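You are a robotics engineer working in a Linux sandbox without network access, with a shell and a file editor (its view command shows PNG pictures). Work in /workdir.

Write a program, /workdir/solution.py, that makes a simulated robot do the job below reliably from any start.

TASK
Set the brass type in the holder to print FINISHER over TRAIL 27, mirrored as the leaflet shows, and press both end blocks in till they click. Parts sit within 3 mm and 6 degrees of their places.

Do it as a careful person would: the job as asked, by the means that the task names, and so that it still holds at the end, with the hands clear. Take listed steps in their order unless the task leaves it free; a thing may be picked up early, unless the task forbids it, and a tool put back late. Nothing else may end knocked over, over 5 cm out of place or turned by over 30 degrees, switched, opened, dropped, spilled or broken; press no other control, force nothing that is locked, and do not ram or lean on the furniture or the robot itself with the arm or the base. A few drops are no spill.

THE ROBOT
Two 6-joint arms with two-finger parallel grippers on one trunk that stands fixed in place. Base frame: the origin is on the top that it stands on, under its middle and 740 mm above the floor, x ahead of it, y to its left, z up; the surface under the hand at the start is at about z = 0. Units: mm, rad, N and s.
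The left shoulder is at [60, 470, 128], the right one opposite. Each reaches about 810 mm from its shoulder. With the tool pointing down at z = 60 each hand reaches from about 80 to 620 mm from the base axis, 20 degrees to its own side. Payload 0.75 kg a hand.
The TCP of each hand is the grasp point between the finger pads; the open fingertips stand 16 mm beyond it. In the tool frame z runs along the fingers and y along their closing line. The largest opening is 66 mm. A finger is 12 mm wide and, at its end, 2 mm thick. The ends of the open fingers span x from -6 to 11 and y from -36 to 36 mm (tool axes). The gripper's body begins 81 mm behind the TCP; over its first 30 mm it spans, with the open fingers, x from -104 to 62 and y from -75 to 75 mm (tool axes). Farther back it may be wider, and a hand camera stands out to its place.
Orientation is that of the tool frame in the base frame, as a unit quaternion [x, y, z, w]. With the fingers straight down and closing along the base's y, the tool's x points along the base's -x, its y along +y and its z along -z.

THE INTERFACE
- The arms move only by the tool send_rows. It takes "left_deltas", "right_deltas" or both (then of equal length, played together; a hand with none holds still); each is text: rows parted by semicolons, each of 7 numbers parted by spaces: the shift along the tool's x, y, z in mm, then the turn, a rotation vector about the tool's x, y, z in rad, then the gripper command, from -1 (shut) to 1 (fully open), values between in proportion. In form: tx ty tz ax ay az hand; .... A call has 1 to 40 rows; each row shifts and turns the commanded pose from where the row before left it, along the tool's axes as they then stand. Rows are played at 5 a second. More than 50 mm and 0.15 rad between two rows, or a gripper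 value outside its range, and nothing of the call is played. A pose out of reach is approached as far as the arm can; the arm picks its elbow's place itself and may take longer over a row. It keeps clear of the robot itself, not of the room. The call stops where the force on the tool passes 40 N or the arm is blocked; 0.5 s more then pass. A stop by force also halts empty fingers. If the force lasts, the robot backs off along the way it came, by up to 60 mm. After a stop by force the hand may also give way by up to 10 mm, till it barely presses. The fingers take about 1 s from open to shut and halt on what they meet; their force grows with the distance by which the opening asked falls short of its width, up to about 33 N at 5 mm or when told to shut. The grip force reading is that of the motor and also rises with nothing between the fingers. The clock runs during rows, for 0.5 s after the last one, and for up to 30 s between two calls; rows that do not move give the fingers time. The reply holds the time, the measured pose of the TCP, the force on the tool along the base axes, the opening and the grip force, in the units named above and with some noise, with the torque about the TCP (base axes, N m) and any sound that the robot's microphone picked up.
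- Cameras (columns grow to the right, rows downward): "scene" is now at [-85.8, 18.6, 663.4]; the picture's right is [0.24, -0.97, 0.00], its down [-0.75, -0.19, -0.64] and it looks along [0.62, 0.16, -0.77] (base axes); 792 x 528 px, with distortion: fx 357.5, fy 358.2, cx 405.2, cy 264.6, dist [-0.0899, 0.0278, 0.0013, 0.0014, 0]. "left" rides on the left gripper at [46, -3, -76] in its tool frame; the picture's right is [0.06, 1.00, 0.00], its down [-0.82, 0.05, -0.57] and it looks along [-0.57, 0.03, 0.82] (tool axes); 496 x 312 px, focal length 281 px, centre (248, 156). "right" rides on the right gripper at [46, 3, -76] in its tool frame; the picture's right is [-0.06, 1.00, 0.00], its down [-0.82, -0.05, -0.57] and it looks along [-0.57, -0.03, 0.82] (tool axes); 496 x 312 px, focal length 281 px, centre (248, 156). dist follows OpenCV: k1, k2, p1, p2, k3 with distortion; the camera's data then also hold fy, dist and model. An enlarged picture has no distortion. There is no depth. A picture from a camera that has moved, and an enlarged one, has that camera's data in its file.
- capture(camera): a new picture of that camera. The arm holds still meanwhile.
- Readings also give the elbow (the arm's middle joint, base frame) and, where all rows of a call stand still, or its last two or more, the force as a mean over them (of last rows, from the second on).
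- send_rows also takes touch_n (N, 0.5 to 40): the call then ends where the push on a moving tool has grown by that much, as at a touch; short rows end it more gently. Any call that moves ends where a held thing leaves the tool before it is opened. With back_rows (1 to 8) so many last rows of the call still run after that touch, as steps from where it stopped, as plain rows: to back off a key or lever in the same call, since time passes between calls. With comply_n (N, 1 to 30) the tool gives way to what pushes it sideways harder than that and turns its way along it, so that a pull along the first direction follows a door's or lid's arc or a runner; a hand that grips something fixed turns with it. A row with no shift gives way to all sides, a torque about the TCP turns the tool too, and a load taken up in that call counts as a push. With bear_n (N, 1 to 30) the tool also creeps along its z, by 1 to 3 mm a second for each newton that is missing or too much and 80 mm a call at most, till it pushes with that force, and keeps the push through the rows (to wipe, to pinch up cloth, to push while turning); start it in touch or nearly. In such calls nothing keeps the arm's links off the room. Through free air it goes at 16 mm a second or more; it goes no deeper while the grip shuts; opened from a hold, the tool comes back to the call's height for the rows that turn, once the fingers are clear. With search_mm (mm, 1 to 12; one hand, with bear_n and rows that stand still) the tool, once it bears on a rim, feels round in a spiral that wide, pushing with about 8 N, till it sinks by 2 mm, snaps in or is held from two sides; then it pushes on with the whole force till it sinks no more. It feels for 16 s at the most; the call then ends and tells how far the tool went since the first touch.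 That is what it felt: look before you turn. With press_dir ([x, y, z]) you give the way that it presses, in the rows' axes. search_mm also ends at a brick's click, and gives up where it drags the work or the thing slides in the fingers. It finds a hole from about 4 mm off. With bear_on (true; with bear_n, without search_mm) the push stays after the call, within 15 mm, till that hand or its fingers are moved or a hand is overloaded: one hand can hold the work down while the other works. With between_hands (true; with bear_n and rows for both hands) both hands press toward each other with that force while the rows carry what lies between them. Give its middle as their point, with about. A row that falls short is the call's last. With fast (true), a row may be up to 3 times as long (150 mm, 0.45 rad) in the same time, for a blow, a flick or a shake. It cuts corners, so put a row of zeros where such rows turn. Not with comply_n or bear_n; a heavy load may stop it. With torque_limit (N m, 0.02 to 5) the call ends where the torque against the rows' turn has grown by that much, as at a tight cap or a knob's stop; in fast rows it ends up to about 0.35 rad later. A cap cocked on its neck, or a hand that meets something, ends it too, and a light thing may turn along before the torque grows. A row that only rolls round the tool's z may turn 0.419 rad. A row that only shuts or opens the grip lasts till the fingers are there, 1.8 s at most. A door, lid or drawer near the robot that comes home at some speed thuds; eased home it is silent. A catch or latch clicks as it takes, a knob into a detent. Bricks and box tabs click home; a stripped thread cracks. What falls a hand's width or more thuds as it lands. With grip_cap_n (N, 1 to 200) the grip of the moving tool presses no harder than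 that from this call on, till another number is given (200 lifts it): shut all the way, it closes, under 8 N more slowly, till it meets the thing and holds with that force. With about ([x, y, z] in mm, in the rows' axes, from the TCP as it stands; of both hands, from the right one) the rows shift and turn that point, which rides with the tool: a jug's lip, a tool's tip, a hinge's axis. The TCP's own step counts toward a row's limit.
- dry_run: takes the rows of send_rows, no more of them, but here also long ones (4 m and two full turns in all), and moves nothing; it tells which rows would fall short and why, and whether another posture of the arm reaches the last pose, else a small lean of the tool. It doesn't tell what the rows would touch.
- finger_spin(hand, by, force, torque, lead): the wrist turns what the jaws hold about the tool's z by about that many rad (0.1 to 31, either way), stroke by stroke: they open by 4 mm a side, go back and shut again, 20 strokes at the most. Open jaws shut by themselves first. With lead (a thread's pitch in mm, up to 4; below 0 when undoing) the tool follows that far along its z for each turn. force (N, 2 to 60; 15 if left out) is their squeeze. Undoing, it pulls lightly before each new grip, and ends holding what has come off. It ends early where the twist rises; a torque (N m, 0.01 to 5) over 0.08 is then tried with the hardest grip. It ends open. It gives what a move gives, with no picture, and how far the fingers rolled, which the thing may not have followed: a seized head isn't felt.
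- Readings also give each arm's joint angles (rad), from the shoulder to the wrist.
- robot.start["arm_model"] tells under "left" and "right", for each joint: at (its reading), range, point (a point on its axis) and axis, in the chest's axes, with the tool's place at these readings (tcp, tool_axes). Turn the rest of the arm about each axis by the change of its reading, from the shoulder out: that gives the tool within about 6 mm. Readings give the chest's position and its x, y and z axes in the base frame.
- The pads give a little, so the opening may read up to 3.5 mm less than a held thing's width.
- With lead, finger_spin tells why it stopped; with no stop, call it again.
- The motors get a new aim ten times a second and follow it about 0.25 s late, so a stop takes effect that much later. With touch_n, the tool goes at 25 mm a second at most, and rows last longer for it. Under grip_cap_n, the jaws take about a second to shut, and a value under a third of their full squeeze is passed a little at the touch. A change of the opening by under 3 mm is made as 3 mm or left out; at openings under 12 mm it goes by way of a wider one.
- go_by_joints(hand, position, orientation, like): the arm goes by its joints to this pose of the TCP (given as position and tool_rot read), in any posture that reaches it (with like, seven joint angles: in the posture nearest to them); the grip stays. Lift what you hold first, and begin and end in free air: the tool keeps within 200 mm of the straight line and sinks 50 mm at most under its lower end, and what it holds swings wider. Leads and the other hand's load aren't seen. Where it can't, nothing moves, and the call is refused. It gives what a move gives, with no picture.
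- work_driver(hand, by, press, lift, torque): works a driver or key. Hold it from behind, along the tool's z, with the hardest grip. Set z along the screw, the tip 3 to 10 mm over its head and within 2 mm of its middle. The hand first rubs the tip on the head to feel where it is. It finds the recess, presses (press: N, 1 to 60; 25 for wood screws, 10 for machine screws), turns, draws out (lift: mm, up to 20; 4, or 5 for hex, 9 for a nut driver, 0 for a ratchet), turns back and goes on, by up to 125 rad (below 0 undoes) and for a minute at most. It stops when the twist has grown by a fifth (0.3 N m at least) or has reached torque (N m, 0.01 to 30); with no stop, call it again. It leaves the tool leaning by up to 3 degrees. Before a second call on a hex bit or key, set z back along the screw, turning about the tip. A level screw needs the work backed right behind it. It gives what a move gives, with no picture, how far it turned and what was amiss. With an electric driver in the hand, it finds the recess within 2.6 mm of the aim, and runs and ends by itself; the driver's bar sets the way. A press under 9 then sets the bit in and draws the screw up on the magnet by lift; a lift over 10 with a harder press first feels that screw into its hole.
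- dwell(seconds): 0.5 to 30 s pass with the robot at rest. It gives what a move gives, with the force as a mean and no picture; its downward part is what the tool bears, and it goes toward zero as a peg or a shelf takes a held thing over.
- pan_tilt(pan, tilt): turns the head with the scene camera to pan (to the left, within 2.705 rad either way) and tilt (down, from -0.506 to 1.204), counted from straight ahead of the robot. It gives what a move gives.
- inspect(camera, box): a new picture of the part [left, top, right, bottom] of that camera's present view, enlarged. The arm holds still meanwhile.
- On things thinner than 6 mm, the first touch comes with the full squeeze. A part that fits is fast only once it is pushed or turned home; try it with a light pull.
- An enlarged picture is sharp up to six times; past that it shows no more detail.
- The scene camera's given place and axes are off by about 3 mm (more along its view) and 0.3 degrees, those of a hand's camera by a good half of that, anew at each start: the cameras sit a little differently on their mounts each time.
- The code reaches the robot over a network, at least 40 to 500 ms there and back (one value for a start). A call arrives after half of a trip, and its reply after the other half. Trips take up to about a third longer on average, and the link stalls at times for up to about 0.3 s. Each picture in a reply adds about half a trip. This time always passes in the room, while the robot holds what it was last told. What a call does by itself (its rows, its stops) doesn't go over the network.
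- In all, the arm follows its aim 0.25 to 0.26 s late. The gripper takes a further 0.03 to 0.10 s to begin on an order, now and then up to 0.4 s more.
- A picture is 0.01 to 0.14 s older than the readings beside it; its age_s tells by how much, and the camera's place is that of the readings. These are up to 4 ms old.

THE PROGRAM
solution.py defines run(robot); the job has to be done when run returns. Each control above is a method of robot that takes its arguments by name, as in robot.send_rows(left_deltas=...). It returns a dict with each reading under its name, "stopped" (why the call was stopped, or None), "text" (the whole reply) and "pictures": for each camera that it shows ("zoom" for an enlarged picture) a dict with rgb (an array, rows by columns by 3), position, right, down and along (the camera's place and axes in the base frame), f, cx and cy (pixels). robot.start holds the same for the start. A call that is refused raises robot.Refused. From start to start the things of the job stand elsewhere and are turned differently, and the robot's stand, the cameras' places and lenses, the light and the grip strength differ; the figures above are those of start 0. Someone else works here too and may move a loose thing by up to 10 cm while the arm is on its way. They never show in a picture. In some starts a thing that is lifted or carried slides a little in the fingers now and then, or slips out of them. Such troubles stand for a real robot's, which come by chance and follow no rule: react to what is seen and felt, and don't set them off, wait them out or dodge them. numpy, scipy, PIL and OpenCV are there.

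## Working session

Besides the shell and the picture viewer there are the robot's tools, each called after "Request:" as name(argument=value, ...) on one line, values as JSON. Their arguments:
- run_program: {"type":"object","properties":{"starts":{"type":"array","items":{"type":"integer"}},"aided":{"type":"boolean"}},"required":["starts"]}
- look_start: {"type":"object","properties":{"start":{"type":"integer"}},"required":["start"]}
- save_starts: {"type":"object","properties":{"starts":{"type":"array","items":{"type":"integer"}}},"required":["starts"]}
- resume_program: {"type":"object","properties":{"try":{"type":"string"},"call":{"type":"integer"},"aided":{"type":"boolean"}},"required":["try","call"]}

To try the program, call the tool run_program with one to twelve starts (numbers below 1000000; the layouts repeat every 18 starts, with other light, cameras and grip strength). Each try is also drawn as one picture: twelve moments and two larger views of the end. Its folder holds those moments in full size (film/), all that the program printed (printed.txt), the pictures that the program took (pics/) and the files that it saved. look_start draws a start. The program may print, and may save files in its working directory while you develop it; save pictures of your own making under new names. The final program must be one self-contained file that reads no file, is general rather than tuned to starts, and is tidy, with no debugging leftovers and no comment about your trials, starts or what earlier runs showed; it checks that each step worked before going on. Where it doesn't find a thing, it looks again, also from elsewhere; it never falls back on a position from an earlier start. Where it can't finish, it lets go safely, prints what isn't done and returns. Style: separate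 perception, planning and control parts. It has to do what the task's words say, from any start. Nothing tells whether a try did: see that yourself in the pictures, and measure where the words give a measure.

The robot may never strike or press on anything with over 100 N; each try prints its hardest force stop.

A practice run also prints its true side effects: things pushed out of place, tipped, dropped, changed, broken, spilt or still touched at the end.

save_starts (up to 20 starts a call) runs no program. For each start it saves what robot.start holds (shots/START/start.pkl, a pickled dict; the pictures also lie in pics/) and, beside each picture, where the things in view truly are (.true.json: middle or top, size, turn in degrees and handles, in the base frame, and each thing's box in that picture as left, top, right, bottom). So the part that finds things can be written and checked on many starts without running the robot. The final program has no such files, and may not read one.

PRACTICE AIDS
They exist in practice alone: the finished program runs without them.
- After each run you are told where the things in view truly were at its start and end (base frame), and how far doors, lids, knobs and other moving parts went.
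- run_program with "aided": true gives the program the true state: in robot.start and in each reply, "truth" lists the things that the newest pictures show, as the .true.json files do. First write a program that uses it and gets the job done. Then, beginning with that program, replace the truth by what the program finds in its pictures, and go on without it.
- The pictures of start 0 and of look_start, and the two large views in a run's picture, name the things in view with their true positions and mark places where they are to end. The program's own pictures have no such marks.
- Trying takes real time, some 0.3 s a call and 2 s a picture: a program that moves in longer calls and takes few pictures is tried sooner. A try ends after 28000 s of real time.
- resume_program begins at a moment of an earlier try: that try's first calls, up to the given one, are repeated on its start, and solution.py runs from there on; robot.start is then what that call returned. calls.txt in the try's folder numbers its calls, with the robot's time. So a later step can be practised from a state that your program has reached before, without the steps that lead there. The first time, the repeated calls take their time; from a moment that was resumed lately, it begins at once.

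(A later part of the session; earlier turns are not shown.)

View /tmp/a.png

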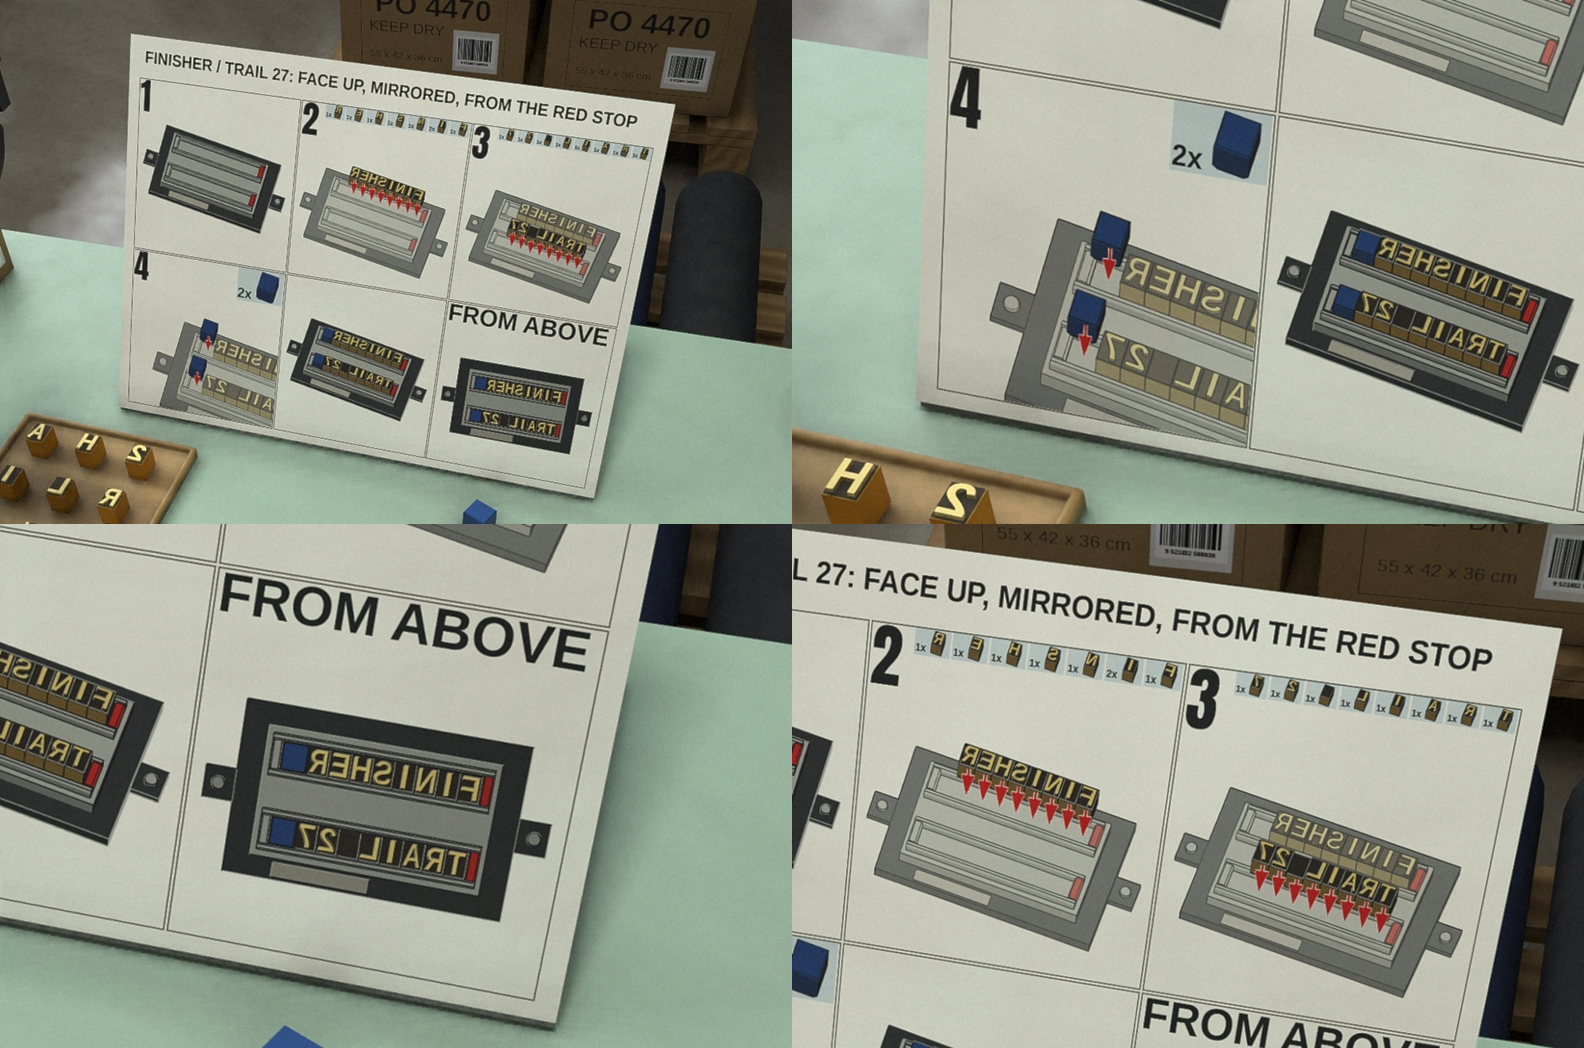

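View /tmp/b.png

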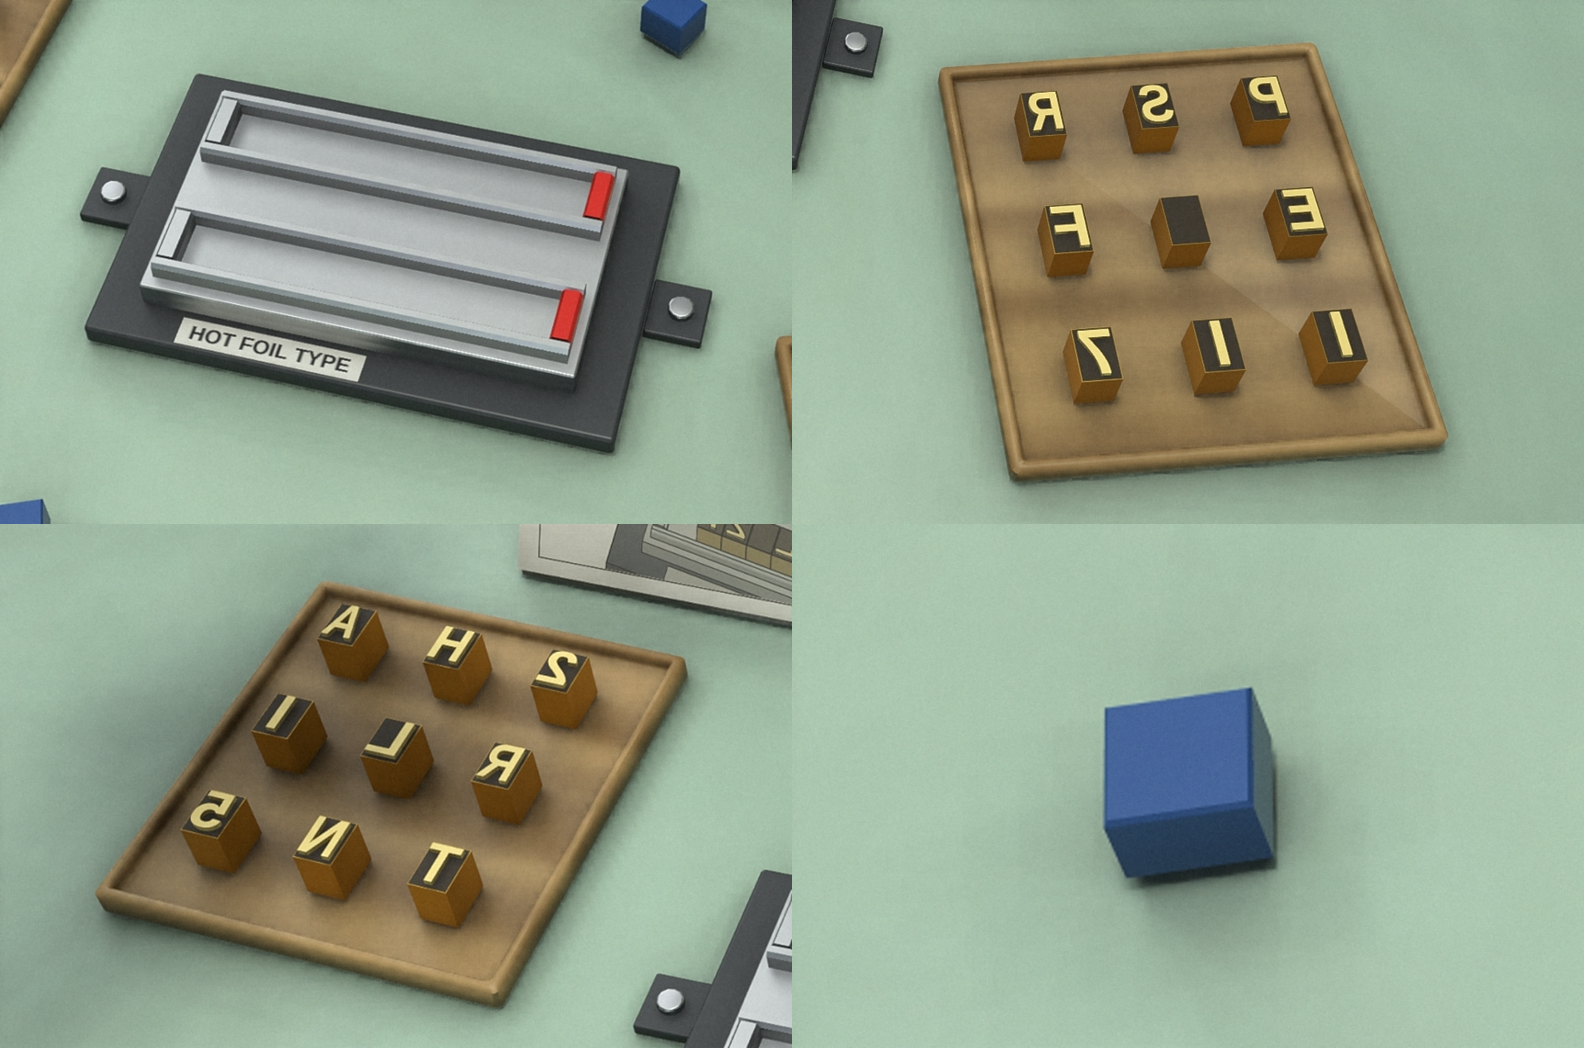

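```bash
cd /workdir; python3 -c "
import json,glob,pickle,numpy as np
names={}
for s in range(18):
    al={}
    for c in ('scene','left','right'):
        for t in json.load(open(f'shots/{s}/pics/000_{c}.true.json'))['things']:
            al[(t['name'],tuple(t.get('centre',t.get('top',[0]))))]=t
    d=pickle.load(open(f'shots/{s}/start.pkl','rb'))
    print(s,d['left_position'],d['right_position'],d['scene']['position'],d['scene']['f'],d['head pan, tilt'],d['arm_model']['left']['point'][1],d['arm_model']['right']['point'][1],d['chest position'])
    for (n,c),t in al.items():
        if not n.endswith(' type'): print('    ',{k:v for k,v in t.items() if k!='box'})
"
```

```text
Traceback (most recent call last):
  File "<string>", line 10, in <module>
    print(s,d['left_position'],d['right_position'],d['scene']['position'],d['scene']['f'],d['head pan, tilt'],d['arm_model']['left']['point'][1],d['arm_model']['right']['point'][1],d['chest position'])
                                                   ~^^^^^^^^^
KeyError: 'scene'
```

```bash
cd /workdir; python3 -c "
import json,glob,pickle,numpy as np
names={}
for s in range(18):
    al={}
    for c in ('scene','left','right'):
        for t in json.load(open(f'shots/{s}/pics/000_{c}.true.json'))['things']:
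            al[(t['name'],tuple(t.get('centre',t.get('top',[0]))))]=t
    d=pickle.load(open(f'shots/{s}/start.pkl','rb'))
    print(s,d['left_position'],d['right_position'],d['pictures']['scene']['position'],d['pictures']['scene']['f'],d['head pan, tilt'],d['arm_model']['left']['point'][1],d['arm_model']['right']['point'][1],d['chest position'])
    for (n,c),t in al.items():
        if not n.endswith(' type'): print('    ',*[v for k,v in t.items() if k!='box'])
"
```

```text
0 [371.8, 422.9, 291.2] [395.5, -469.3, 204.8] [-85.8  18.6 663.4] 357.5 [0.246, 0.881] [60.0, 470.0, 0.0] [60.0, -470.0, 0.0] [0.1, -0.1, 127.8]
1 [352.6, 334.5, 293.8] [290.2, 2.0, 218.0] [-97.9  32.  655. ] 363.5 [0.476, 0.997] [60.0, 470.0, 0.0] [60.0, -470.0, 0.0] [-0.1, -0.1, 127.9]
2 [333.5, 253.3, 275.3] [289.0, -29.4, 264.1] [-88.5  17.3 659.5] 427.1 [0.237, 0.934] [60.0, 470.0, 0.0] [60.0, -470.0, 0.0] [0.0, -0.0, 128.0]
3 [321.5, 327.2, 313.4] [289.3, -17.8, 217.9] [-88.3  28.  664. ] 393.2 [0.372, 0.874] [60.0, 470.0, 0.0] [60.0, -470.0, 0.0] [0.0, 0.1, 127.9]
4 [290.2, 364.5, 268.6] [395.3, -469.7, 203.2] [-96.   38.9 661.2] 349.9 [0.546, 0.911] [60.0, 470.0, 0.0] [60.0, -470.0, 0.0] [0.1, 0.0, 128.0]
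5 [336.5, 463.9, 313.7] [290.4, 2.4, 217.8] [-103.1   -7.3  643.3] 348.9 [-0.127, 1.18] [60.0, 470.0, 0.0] [60.0, -470.0, 0.0] [-0.1, 0.0, 128.0]
6 [286.1, 306.0, 319.4] [395.0, -469.4, 204.2] [-101.    15.   646.2] 346.3 [0.248, 1.131] [60.0, 470.0, 0.0] [60.0, -470.0, 0.0] [0.1, 0.0, 128.0]
7 [394.5, 287.9, 249.6] [350.5, -51.0, 217.4] [-100.5   -2.3  645.1] 443.9 [-0.04, 1.15] [60.0, 470.0, 0.0] [60.0, -470.0, 0.0] [0.1, -0.0, 127.9]
8 [302.6, 390.1, 278.2] [395.2, -469.8, 204.2] [-96.3  40.  661.7] 370.0 [0.56, 0.906] [60.0, 470.0, 0.0] [60.0, -470.0, 0.0] [-0.1, 0.1, 127.9]
9 [328.7, 480.1, 267.8] [395.1, -470.0, 203.9] [-95.4  33.2 658.3] 340.6 [0.475, 0.949] [60.0, 470.0, 0.0] [60.0, -470.0, 0.0] [0.0, 0.1, 128.0]
10 [273.4, 226.3, 326.8] [289.8, -10.6, 217.9] [-96.5  14.7 650.1] 371.7 [0.229, 1.07] [60.0, 470.0, 0.0] [60.0, -470.0, 0.0] [-0.1, -0.0, 127.9]
11 [296.6, 296.3, 347.0] [353.2, -30.1, 217.2] [-87.2  36.7 671.5] 349.7 [0.468, 0.78] [60.0, 470.0, 0.0] [60.0, -470.0, 0.0] [-0.0, -0.0, 128.1]
12 [389.5, 386.2, 257.3] [290.6, 5.5, 217.1] [-88.   24.4 662.7] 385.6 [0.326, 0.89] [60.0, 470.0, 0.0] [60.0, -470.0, 0.0] [0.1, 0.1, 128.1]
13 [435.2, 415.8, 248.8] [395.1, -469.1, 203.5] [-95.5  31.3 657.2] 329.6 [0.45, 0.967] [60.0, 470.0, 0.0] [60.0, -470.0, 0.0] [0.0, 0.0, 128.1]
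14 [375.0, 343.0, 245.4] [290.0, -4.5, 218.2] [-76.3   9.8 676.9] 389.6 [0.117, 0.716] [60.0, 470.0, 0.0] [60.0, -470.0, 0.0] [0.1, -0.1, 128.1]
15 [341.8, 408.2, 262.6] [395.8, -470.1, 204.6] [-88.9  25.9 662.2] 387.5 [0.349, 0.897] [60.0, 470.0, 0.0] [60.0, -470.0, 0.0] [0.1, 0.2, 128.0]
16 [352.3, 225.9, 220.6] [336.2, -112.1, 218.9] [-1.011e+02  6.000e-01  6.445e+02] 437.9 [0.01, 1.159] [60.0, 470.0, 0.0] [60.0, -470.0, 0.0] [0.0, 0.1, 128.2]
17 [307.1, 284.2, 310.7] [349.2, -58.4, 217.5] [-89.1   2.2 656.2] 395.0 [0.031, 0.981] [60.0, 470.0, 0.0] [60.0, -470.0, 0.0] [0.2, -0.0, 127.9]
```

```bash
mkdir -p /workdir/dev; cd /workdir; cat > dev/lay.py <<'E'
import json,pickle,numpy as np,cv2
def back(p,uv,z):
    K=np.array([[p['f'],0,p['cx']],[0,p.get('fy',p['f']),p['cy']],[0,0,1]])
    n=cv2.undistortPoints(np.array(uv,float).reshape(-1,1,2),K,np.array(p.get('dist',np.zeros(5)))).reshape(-1,2)
    d=n[:,:1]*p['right']+n[:,1:]*p['down']+p['along']
    return p['position']+d*((z-p['position'][2])/d[:,2:])
for s in range(18):
    d=pickle.load(open(f'shots/{s}/start.pkl','rb'));p=d['pictures']['scene']
    rgb=p['rgb'].astype(float)
    red=(rgb[...,0]>2*rgb[...,1])&(rgb[...,0]>2*rgb[...,2])&(rgb[...,0]>90)&(rgb[...,1]<1.5*rgb[...,2]+10)
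    n,l,st,c=cv2.connectedComponentsWithStats(red.astype(np.uint8))
    R=[back(p,c[i],25)[0] for i in range(1,n) if 12<st[i,4]<150]
    R=[r for r in R if r[0]<550 and abs(r[1])<300]
    blue=(rgb[...,2]>1.4*rgb[...,0])&(rgb[...,2]>1.2*rgb[...,1])&(rgb[...,2]>60)
    n,l,st,c=cv2.connectedComponentsWithStats(blue.astype(np.uint8))
    B=[back(p,c[i],18)[0] for i in range(1,n) if 25<st[i,4]<300]
    B=[r for r in B if 60<r[0]<650 and abs(r[1])<600]
    T=json.load(open(f'shots/{s}/pics/000_scene.true.json'))['things']
    P=np.array([t['centre'][:2] for t in T])
    dl=np.hypot(*(P-[60,470]).T);dr=np.hypot(*(P-[60,-470]).T)
    print(s,'stops',[r[:2].round().astype(int).tolist() for r in R],'dL',[int(np.hypot(r[0]-60,r[1]-470)) for r in R],'dR',[int(np.hypot(r[0]-60,r[1]+470)) for r in R],'blocks',[(r[:2].round().astype(int).tolist(),int(np.hypot(r[0]-60,r[1]-470))) for r in B])
    rt=P[:,1]<R[0][1]
    print('     right tray dL',dl[rt].min().round(),dl[rt].max().round(),'dR',dr[rt].min().round(),dr[rt].max().round(),' left tray dL',dl[~rt].min().round(),dl[~rt].max().round(),set(t['yaw'] for t in T))
E
python3 dev/lay.py
```

```text
0 stops [[366, 100], [311, 100]] dL [480, 447] dR [646, 622] blocks [([468, 92], 556), ([184, 262], 242)]
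     right tray dL 543.0 634.0 dR 374.0 509.0  left tray dL 298.0 405.0 {-72.0, -92.0}
1 stops [[367, 46], [312, 46]] dL [523, 493] dR [600, 574] blocks [([191, 220], 282), ([281, -145], 653)]
     right tray dL 607.0 709.0 dR 437.0 571.0  left tray dL 292.0 398.0 {-75.0, -81.0}
2 stops [[412, 96], [358, 96]] dL [513, 478] dR [666, 639] blocks [([491, 198], 509), ([274, -27], 541)]
     right tray dL 620.0 727.0 dR 470.0 596.0  left tray dL 210.0 313.0 {-55.0, -108.0}
3 stops [[414, 92], [358, 92]] dL [517, 481] dR [664, 636] blocks [([248, 153], 368), ([138, 248], 235)]
     right tray dL 608.0 717.0 dR 498.0 620.0  left tray dL 299.0 404.0 {-112.0, -66.0}
4 stops [[414, 99], [359, 99]] dL [512, 476] dR [670, 642] blocks [([449, 350], 407), ([169, 156], 332)]
     right tray dL 522.0 624.0 dR 447.0 579.0  left tray dL 174.0 284.0 {-88.0, -84.0}
5 stops [[316, 1], [261, 0]] dL [534, 510] dR [535, 511] blocks [([376, 108], 480), ([103, 287], 188)]
     right tray dL 562.0 665.0 dR 297.0 391.0  left tray dL 282.0 387.0 {-80.0, -108.0}
6 stops [[413, 98], [357, 97]] dL [513, 476] dR [668, 640] blocks [([301, 249], 326), ([165, 28], 454)]
     right tray dL 572.0 674.0 dR 432.0 567.0  left tray dL 173.0 284.0 {-91.0, -82.0}
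7 stops [[315, -6], [260, -6]] dL [539, 516] dR [529, 505] blocks [([593, 144], 625), ([544, 145], 582), ([388, -45], 610), ([380, 132], 465)]
     right tray dL 595.0 694.0 dR 277.0 397.0  left tray dL 241.0 345.0 {-93.0, -116.0}
8 stops [[307, 99], [253, 99]] dL [445, 418] dR [620, 600] blocks [([176, 281], 221), ([99, 103], 368)]
     right tray dL 500.0 601.0 dR 414.0 516.0  left tray dL 194.0 303.0 {-79.0, -109.0}
9 stops [[406, 99], [352, 99]] dL [507, 472] dR [666, 639] blocks [([239, 265], 272), ([248, 119], 397)]
     right tray dL 558.0 650.0 dR 383.0 517.0  left tray dL 272.0 379.0 {-72.0, -91.0}
10 stops [[308, -5], [253, -5]] dL [535, 512] dR [527, 503] blocks [([645, 169], 657), ([401, -56], 626), ([193, 267], 243)]
     right tray dL 542.0 644.0 dR 334.0 432.0  left tray dL 297.0 405.0 {-119.0, -115.0}
11 stops [[421, 96], [366, 96]] dL [519, 483] dR [671, 643] blocks [([501, 189], 522), ([253, 88], 427)]
     right tray dL 586.0 689.0 dR 436.0 571.0  left tray dL 251.0 360.0 {-78.0, -86.0}
12 stops [[414, 101], [359, 101]] dL [510, 474] dR [671, 644] blocks [([186, 125], 367), ([232, -26], 524)]
     right tray dL 568.0 677.0 dR 457.0 560.0  left tray dL 242.0 352.0 {-84.0, -122.0}
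13 stops [[408, 102], [354, 102]] dL [506, 470] dR [669, 643] blocks [([224, 303], 234), ([205, -24], 514)]
     right tray dL 604.0 708.0 dR 432.0 565.0  left tray dL 292.0 398.0 {-62.0, -92.0}
14 stops [[414, 101], [359, 102]] dL [510, 474] dR [672, 644] blocks [([475, 208], 490), ([467, 87], 558)]
     right tray dL 620.0 729.0 dR 466.0 582.0  left tray dL 234.0 339.0 {-118.0, -68.0}
15 stops [[417, 97], [361, 96]] dL [516, 479] dR [669, 641] blocks [([540, 249], 528), ([484, 155], 528)]
     right tray dL 570.0 674.0 dR 392.0 518.0  left tray dL 189.0 298.0 {-75.0, -57.0}
16 stops [[269, -51], [215, -52]] dL [561, 544] dR [468, 446] blocks [([537, 230], 533), ([155, 26], 453), ([107, 42], 431)]
     right tray dL 633.0 735.0 dR 213.0 310.0  left tray dL 233.0 335.0 {-110.0, -85.0}
17 stops [[360, 49], [306, 49]] dL [516, 487] dR [599, 574] blocks [([462, 169], 501), ([142, -106], 581)]
     right tray dL 589.0 688.0 dR 448.0 581.0  left tray dL 327.0 429.0 {-69.0, -76.0}
```

```bash
cd /workdir; cat > dev/x.py <<'E'
import numpy as np, time, pickle
from scipy.spatial.transform import Rotation as Rot
np.set_printoptions(precision=2,suppress=True,linewidth=200)
DOWN=np.diag([-1.,1,-1])
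def Rz(a): return Rot.from_rotvec([0,0,a]).as_matrix()
class Arm:
    def __init__(s,robot,side):
        s.robot=robot;s.side=side;s.upd(robot.start);s.cp=s.p.copy();s.cR=s.R.copy();s.g=1
    def upd(s,r):
        s.r=r;k=s.side
        s.p=np.array(r[k+'_position']);s.R=Rot.from_quat(r[k+'_tool_rot']).as_matrix();s.q=np.array(r[k+'_joint angles']);s.F=np.array(r[k+'_contact_force']);s.w=r[k+'_width']
    def go(s,p,R=None,g=None,step=30,hold=0,n=None,**kw):
        p=np.array(p,float);R=s.cR if R is None else R
        if g is not None:s.g=g
        rv=Rot.from_matrix(s.cR.T@R).as_rotvec()
        n=n or int(max(1,np.ceil(np.linalg.norm(p-s.cp)/step),np.ceil(np.linalg.norm(rv)/.14)))
        rows=[];Rc=s.cR
        for i in range(n):
            rows.append([*(Rc.T@(p-s.cp)/n),*(rv/n),s.g]);Rc=Rc@Rot.from_rotvec(rv/n).as_matrix()
        rows+=[[0]*6+[s.g]]*hold
        r=s.robot.send_rows(**{s.side+'_deltas':';'.join(' '.join('%.5f'%v for v in x) for x in rows)},**kw)
        s.cp=p;s.cR=R;s.upd(r);return r
    def show(s,tag=''):
        print(tag,'t',s.r['t'],'cmd',s.cp,'err',s.p-s.cp,'rot',np.degrees(Rot.from_matrix(s.R@s.cR.T).as_rotvec()),'F',s.F,'w',s.w,s.r['stopped'] or '')
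E
cat > solution.py <<'E'
import sys; sys.path.insert(0,'/workdir/dev')
from x import *
import os
def run(robot):
    print(os.getcwd(),[a for a in dir(robot) if a[0]!='_'])
    a=Arm(robot,'left')
    t=time.time();r=a.go([330,220,150],Rz(-np.pi/2)@DOWN);print(time.time()-t,r['text'],list(r['pictures']),[k for k in r]);a.show()
    for i in range(3):
        t=time.time();a.go(a.cp);a.show(time.time()-t)
    t=time.time();r=robot.capture(camera='left');print(time.time()-t,r['text'],[k for k in r])
    t=time.time();r=robot.capture(camera='scene');print(time.time()-t)
    a.go([340,200,90]);a.show();robot.capture(camera='left')
    a.go([366,150,70],g=-0.3);a.show();robot.capture(camera='left')
    t=time.time();r=robot.inspect(camera='left',box=[0,0,496,312]);print(time.time()-t,r['text'],r['pictures']['zoom']['rgb'].shape)
    t=time.time();r=robot.inspect(camera='left',box=[124,78,372,234]);print(time.time()-t,r['text'],r['pictures']['zoom']['rgb'].shape)
    r=robot.inspect(camera='scene',box=[320,205,480,345])
    print(robot.dry_run(left_deltas='0 -400 0 0 0 0 1')['text'])
E
```

```text
(no output)
```

Request:
run_program(starts=[0], aided=true)

```text
start 0: the program ran to its end; ended at 9 s after 14 calls; force stops 0; side effects: none; picture: runs/003_start0/film.png
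truly, at the start (base frame, mm): letter f type middle [255.0, -38.0, 18.0], turned -72.0 degrees; letter i type middle [406.0, 462.0, 18.0], turned -92.0 degrees; letter n type middle [354.0, 419.0, 18.0], turned -92.0 degrees; letter i type middle [221.0, -96.0, 18.0], turned -72.0 degrees; letter s type middle [316.0, -65.0, 18.0], turned -72.0 degrees; letter h type middle [454.0, 415.0, 18.0], turned -92.0 degrees; letter e type middle [283.0, -123.0, 18.0], turned -72.0 degrees; letter r type middle [402.0, 372.0, 18.0], turned -92.0 degrees; letter t type middle [353.0, 374.0, 18.0], turned -92.0 degrees; letter r type middle [302.0, -22.0, 18.0], turned -72.0 degrees; letter a type middle [456.0, 460.0, 18.0], turned -92.0 degrees; letter i type middle [235.0, -139.0, 18.0], turned -72.0 degrees; letter l type middle [404.0, 417.0, 18.0], turned -92.0 degrees; blank space type middle [269.0, -80.0, 17.0], turned -72.0 degrees; figure two type middle [452.0, 370.0, 18.0], turned -92.0 degrees; figure seven type middle [207.0, -53.0, 18.0], turned -72.0 degrees
truly, at the end (base frame, mm): letter f type middle [255.0, -38.0, 18.0], turned -72.0 degrees; letter i type middle [406.0, 462.0, 18.0], turned -92.0 degrees; letter n type middle [354.0, 419.0, 18.0], turned -92.0 degrees; letter i type middle [221.0, -96.0, 18.0], turned -72.0 degrees; letter s type middle [316.0, -65.0, 18.0], turned -72.0 degrees; letter h type middle [454.0, 415.0, 18.0], turned -92.0 degrees; letter e type middle [283.0, -123.0, 18.0], turned -72.0 degrees; letter r type middle [402.0, 372.0, 18.0], turned -92.0 degrees; letter t type middle [353.0, 374.0, 18.0], turned -92.0 degrees; letter r type middle [302.0, -22.0, 18.0], turned -72.0 degrees; letter a type middle [456.0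, 460.0, 18.0], turned -92.0 degrees; letter i type middle [235.0, -139.0, 18.0], turned -72.0 degrees; letter l type middle [404.0, 417.0, 18.0], turned -92.0 degrees; blank space type middle [269.0, -80.0, 17.0], turned -72.0 degrees; figure two type middle [452.0, 370.0, 18.0], turned -92.0 degrees; figure seven type middle [207.0, -53.0, 18.0], turned -72.0 degrees
/workdir/runs/003_start0 ['Refused', 'start']
1.7223377227783203 t: 3.1
left_position: [331.2, 221.7, 154.2]
left_tool_rot: [0.705, 0.71, 0.005, 0.001]
left_contact_force: [-0.9, 0.7, 4.3]
left_torque: [0.26, 0.16, 0.02]
left_width: 65.9
left_grasp_force: 0.1
left_joint angles: [0.747, 0.054, 0.0, 1.754, -0.01, 1.33, -0.815]
left_elbow: [115.1, 419.1, 424.1]
right_position: [395.5, -469.0, 204.8]
right_tool_rot: [-0.002, 1.0, 0.001, -0.004]
right_contact_force: [-0.1, 0.3, 0.7]
right_torque: [-0.07, 0.14, -0.03]
right_width: 65.9
right_grasp_force: 0.1
right_joint angles: [0.002, -0.07, 0.0, 1.731, 0.002, 1.491, -0.003]
right_elbow: [98.8, -469.9, 431.0]
left joints allow a turn about the tool's z of: [2.094, -3.84]
chest position: [0.1, -0.1, 127.8]
chest axes: [[1.0, 0.0, 0.0], [0.0, 1.0, 0.0], [0.0, 0.0, 1.0]]
head pan, tilt: [0.246, 0.881] [] ['stopped', 'text', 't', 'left_position', 'left_tool_rot', 'left_contact_force', 'left_torque', 'left_width', 'left_grasp_force', 'left_joint angles', 'left_elbow', 'right_position', 'right_tool_rot', 'right_contact_force', 'right_torque', 'right_width', 'right_grasp_force', 'right_joint angles', 'right_elbow', "left joints allow a turn about the tool's z of", 'chest position', 'chest axes', 'head pan, tilt', 'truth', 'pictures']
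 t 3.1 cmd [330. 220. 150.] err [1.2 1.7 4.2] rot [ 0.32 -0.49  0.4 ] F [-0.9  0.7  4.3] w 65.9 
0.42296314239501953 t 3.9 cmd [330. 220. 150.] err [1.3 1.  4.2] rot [ 0.08 -0.57  0.16] F [0.2 0.2 5.6] w 65.9 
0.4399123191833496 t 4.7 cmd [330. 220. 150.] err [1.3 1.  4.2] rot [ 0.08 -0.57  0.16] F [0.1 0.4 5.4] w 65.9 
0.4271697998046875 t 5.5 cmd [330. 220. 150.] err [1.3 1.  4.2] rot [ 0.08 -0.57  0.16] F [ 0.  -0.6  5. ] w 65.9 
0.6482415199279785 taken ['stopped', 'text', 'taken', 'truth', 'pictures']
0.6527082920074463
 t 7.0 cmd [340. 200.  90.] err [3.  0.5 6. ] rot [ 0.   -0.65 -0.16] F [ 2.3 -2.1  7.5] w 65.9 
 t 8.3 cmd [366. 150.  70.] err [-0.2  4.4  0.1] rot [ 0.65  0.   -0.16] F [-11.9  13.   -2.2] w 23.4 
0.2915480136871338 1.00 times; it has an f, cx and cy of its own (312, 496, 3)
0.313307523727417 2.00 times; it has an f, cx and cy of its own (312, 496, 3)
every row is in reach
```

```bash
cd /workdir; ls runs/003_start0/pics/*.png; cat > dev/mont.py <<'E'
import sys,cv2,numpy as np
# usage: mont.py out cols width files...
out,cols,w=sys.argv[1],int(sys.argv[2]),int(sys.argv[3])
ims=[]
for f in sys.argv[4:]:
    im=cv2.imread(f);h=int(round(w*im.shape[0]/im.shape[1]))
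    im=cv2.resize(im,(w,h),interpolation=cv2.INTER_AREA if w<im.shape[1] else cv2.INTER_CUBIC)
    cv2.putText(im,f.split('/')[-1][:-4],(3,14),0,.5,(0,255,255),1)
    ims.append(im)
H=max(i.shape[0] for i in ims)
ims=[cv2.copyMakeBorder(i,0,H-i.shape[0],0,0,0) for i in ims]
while len(ims)%cols: ims.append(np.zeros_like(ims[0]))
cv2.imwrite(out,np.vstack([np.hstack(ims[i:i+cols]) for i in range(0,len(ims),cols)]))
E
python3 dev/mont.py /tmp/a.png 2 744 $(ls runs/003_start0/pics/*.png | grep -v 000_ | grep -v scene)
```

```text
runs/003_start0/pics/000_left.png
runs/003_start0/pics/000_right.png
runs/003_start0/pics/000_scene.png
runs/003_start0/pics/006_left.png
runs/003_start0/pics/007_scene.png
runs/003_start0/pics/009_left.png
runs/003_start0/pics/011_left.png
runs/003_start0/pics/012_zoom.png
runs/003_start0/pics/013_zoom.png
runs/003_start0/pics/014_zoom.png
```

View /tmp/a.png

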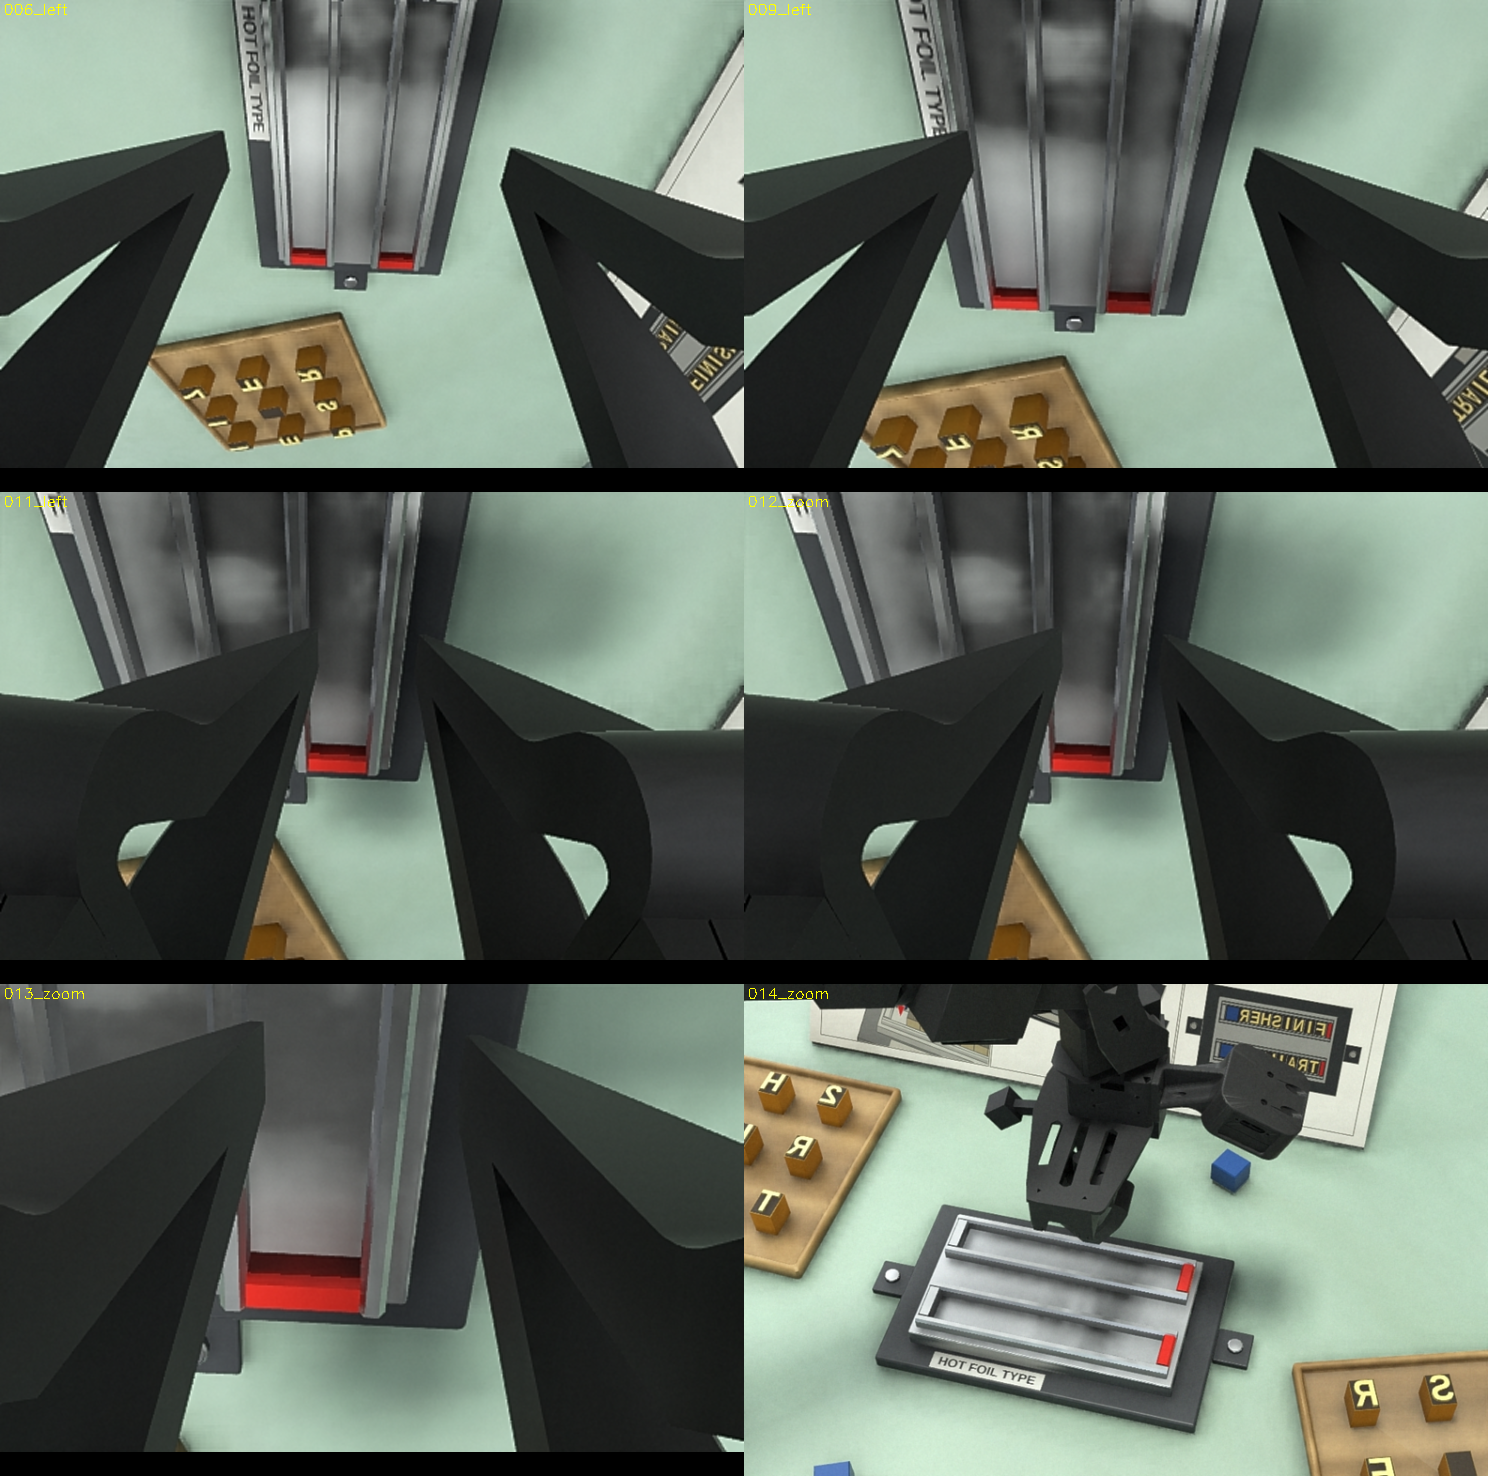

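```bash
cd /workdir; cat >> dev/x.py <<'E'
def Ry(a): return Rot.from_rotvec([0,a,0]).as_matrix()
def Rx(a): return Rot.from_rotvec([a,0,0]).as_matrix()
def proj(p,X):
    d=np.array(X,float)-p['position'];z=d@p['along']
    return np.stack([p['cx']+p['f']*(d@p['right'])/z,p['cy']+p['f']*(d@p['down'])/z],-1)
def zoom(robot,cam,p,X,k):
    H,W=p['rgb'].shape[:2];u,v=proj(p,X);w=W/k/2;h=H/k/2
    u=np.clip(u,w,W-w);v=np.clip(v,h,H-h)
    return robot.inspect(camera=cam,box=[int(u-w),int(v-h),int(u+w),int(v+h)])['pictures']['zoom']
E
cat > solution.py <<'E'
import sys; sys.path.insert(0,'/workdir/dev')
from x import *
def run(robot):
    a=Arm(robot,'left');b=Arm(robot,'right')
    def cap(c='left'): return robot.capture(camera=c)['pictures'][c]
    # block from the side
    a.go([200,350,120],Rz(-np.pi/2)@DOWN)
    a.go([184,310,45],Rz(-np.pi/2)@Ry(-0.9)@DOWN);a.show();p=cap();zoom(robot,'left',p,[184,262,9],2.5)
    a.go([250,330,150],Rz(-np.pi/2)@DOWN)
    a.go([311,280,65]);a.show();p=cap();zoom(robot,'left',p,[311,245,25],2.5)
    a.go([311,230,65],DOWN);a.show();p=cap()
    a.go([290,243,65],DOWN);a.show();p=cap();zoom(robot,'left',p,[311,243,25],2.5)
    a.go([290,100,65],DOWN);a.show();p=cap();zoom(robot,'left',p,[311,100,25],2.5)
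    a.go([311,200,65],Rz(np.pi/2)@DOWN);a.show();p=cap();zoom(robot,'left',p,[311,243,25],2.5)
    a.go([311,160,60],Rz(-np.pi/2+.01)@DOWN) if 0 else None
    a.go([250,40,200],DOWN,g=-.4)
    b.go([250,-140,150],Rz(np.pi/2)@Ry(-0.96)@DOWN);b.show()
    p=cap('right');zoom(robot,'right',p,[250,40,215],2.5)
    a.go([250,40,200],Rz(-np.pi/2)@DOWN)
    p=cap('right');zoom(robot,'right',p,[250,40,215],2.5)
E
```

```text
(no output)
```

Request:
run_program(starts=[0], aided=true)

```text
start 0: the program ran to its end; ended at 28 s after 26 calls; force stops 0; side effects: none; picture: runs/004_start0/film.png
truly, at the start (base frame, mm): letter f type middle [255.0, -38.0, 18.0], turned -72.0 degrees; letter i type middle [406.0, 462.0, 18.0], turned -92.0 degrees; letter n type middle [354.0, 419.0, 18.0], turned -92.0 degrees; letter i type middle [221.0, -96.0, 18.0], turned -72.0 degrees; letter s type middle [316.0, -65.0, 18.0], turned -72.0 degrees; letter h type middle [454.0, 415.0, 18.0], turned -92.0 degrees; letter e type middle [283.0, -123.0, 18.0], turned -72.0 degrees; letter r type middle [402.0, 372.0, 18.0], turned -92.0 degrees; letter t type middle [353.0, 374.0, 18.0], turned -92.0 degrees; letter r type middle [302.0, -22.0, 18.0], turned -72.0 degrees; letter a type middle [456.0, 460.0, 18.0], turned -92.0 degrees; letter i type middle [235.0, -139.0, 18.0], turned -72.0 degrees; letter l type middle [404.0, 417.0, 18.0], turned -92.0 degrees; blank space type middle [269.0, -80.0, 17.0], turned -72.0 degrees; figure two type middle [452.0, 370.0, 18.0], turned -92.0 degrees; figure seven type middle [207.0, -53.0, 18.0], turned -72.0 degrees
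truly, at the end (base frame, mm): letter f type middle [255.0, -38.0, 18.0], turned -72.0 degrees; letter i type middle [406.0, 462.0, 18.0], turned -92.0 degrees; letter n type middle [354.0, 419.0, 18.0], turned -92.0 degrees; letter i type middle [221.0, -96.0, 18.0], turned -72.0 degrees; letter s type middle [316.0, -65.0, 18.0], turned -72.0 degrees; letter h type middle [454.0, 415.0, 18.0], turned -92.0 degrees; letter e type middle [283.0, -123.0, 18.0], turned -72.0 degrees; letter r type middle [402.0, 372.0, 18.0], turned -92.0 degrees; letter t type middle [353.0, 374.0, 18.0], turned -92.0 degrees; letter r type middle [302.0, -22.0, 18.0], turned -72.0 degrees; letter a type middle [456.0, 460.0, 18.0], turned -92.0 degrees; letter i type middle [235.0, -139.0, 18.0], turned -72.0 degrees; letter l type middle [404.0, 417.0, 18.0], turned -92.0 degrees; blank space type middle [269.0, -80.0, 17.0], turned -72.0 degrees; figure two type middle [452.0, 370.0, 18.0], turned -92.0 degrees; figure seven type middle [207.0, -53.0, 18.0], turned -72.0 degrees
 t 5.2 cmd [184. 310.  45.] err [4.5 1.9 7.1] rot [ 3.22 -1.3  -0.27] F [ 1.  -2.8  7.4] w 65.9 
 t 8.9 cmd [311. 280.  65.] err [-4.1  3.2  4. ] rot [ 3.08 -0.16 -0.16] F [-10.2   7.9  -0.6] w 65.9 
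 t 12.2 cmd [311. 230.  65.] err [1.  5.2 0.8] rot [ 3.09 -0.23 -0.23] F [-9.8 10.6 -1.5] w 65.9 
 t 13.2 cmd [290. 243.  65.] err [ 3.2  3.1 -3.9] rot [4.01 0.57 0.  ] F [11.3 -9.9 -2.3] w 65.9 
 t 15.0 cmd [290. 100.  65.] err [ 1.8  6.6 -6. ] rot [ 3.44 -0.34 -0.11] F [-8.2 14.8 -1.8] w 65.9 
 t 18.3 cmd [311. 200.  65.] err [ 0.2  1.5 -8. ] rot [ 4.3   0.57 -0.73] F [ 10.4 -13.5  -1.6] w 65.9 
 t 24.8 cmd [ 250. -140.  150.] err [ 0.5 -4.   0.5] rot [-0.46 -0.62  0.13] F [-3.6 -6.4  3.8] w 65.9
```

```bash
cd /workdir; python3 dev/mont.py /tmp/a.png 2 744 $(ls runs/004_start0/pics/*zoom.png)
```

```text
(no output)
```

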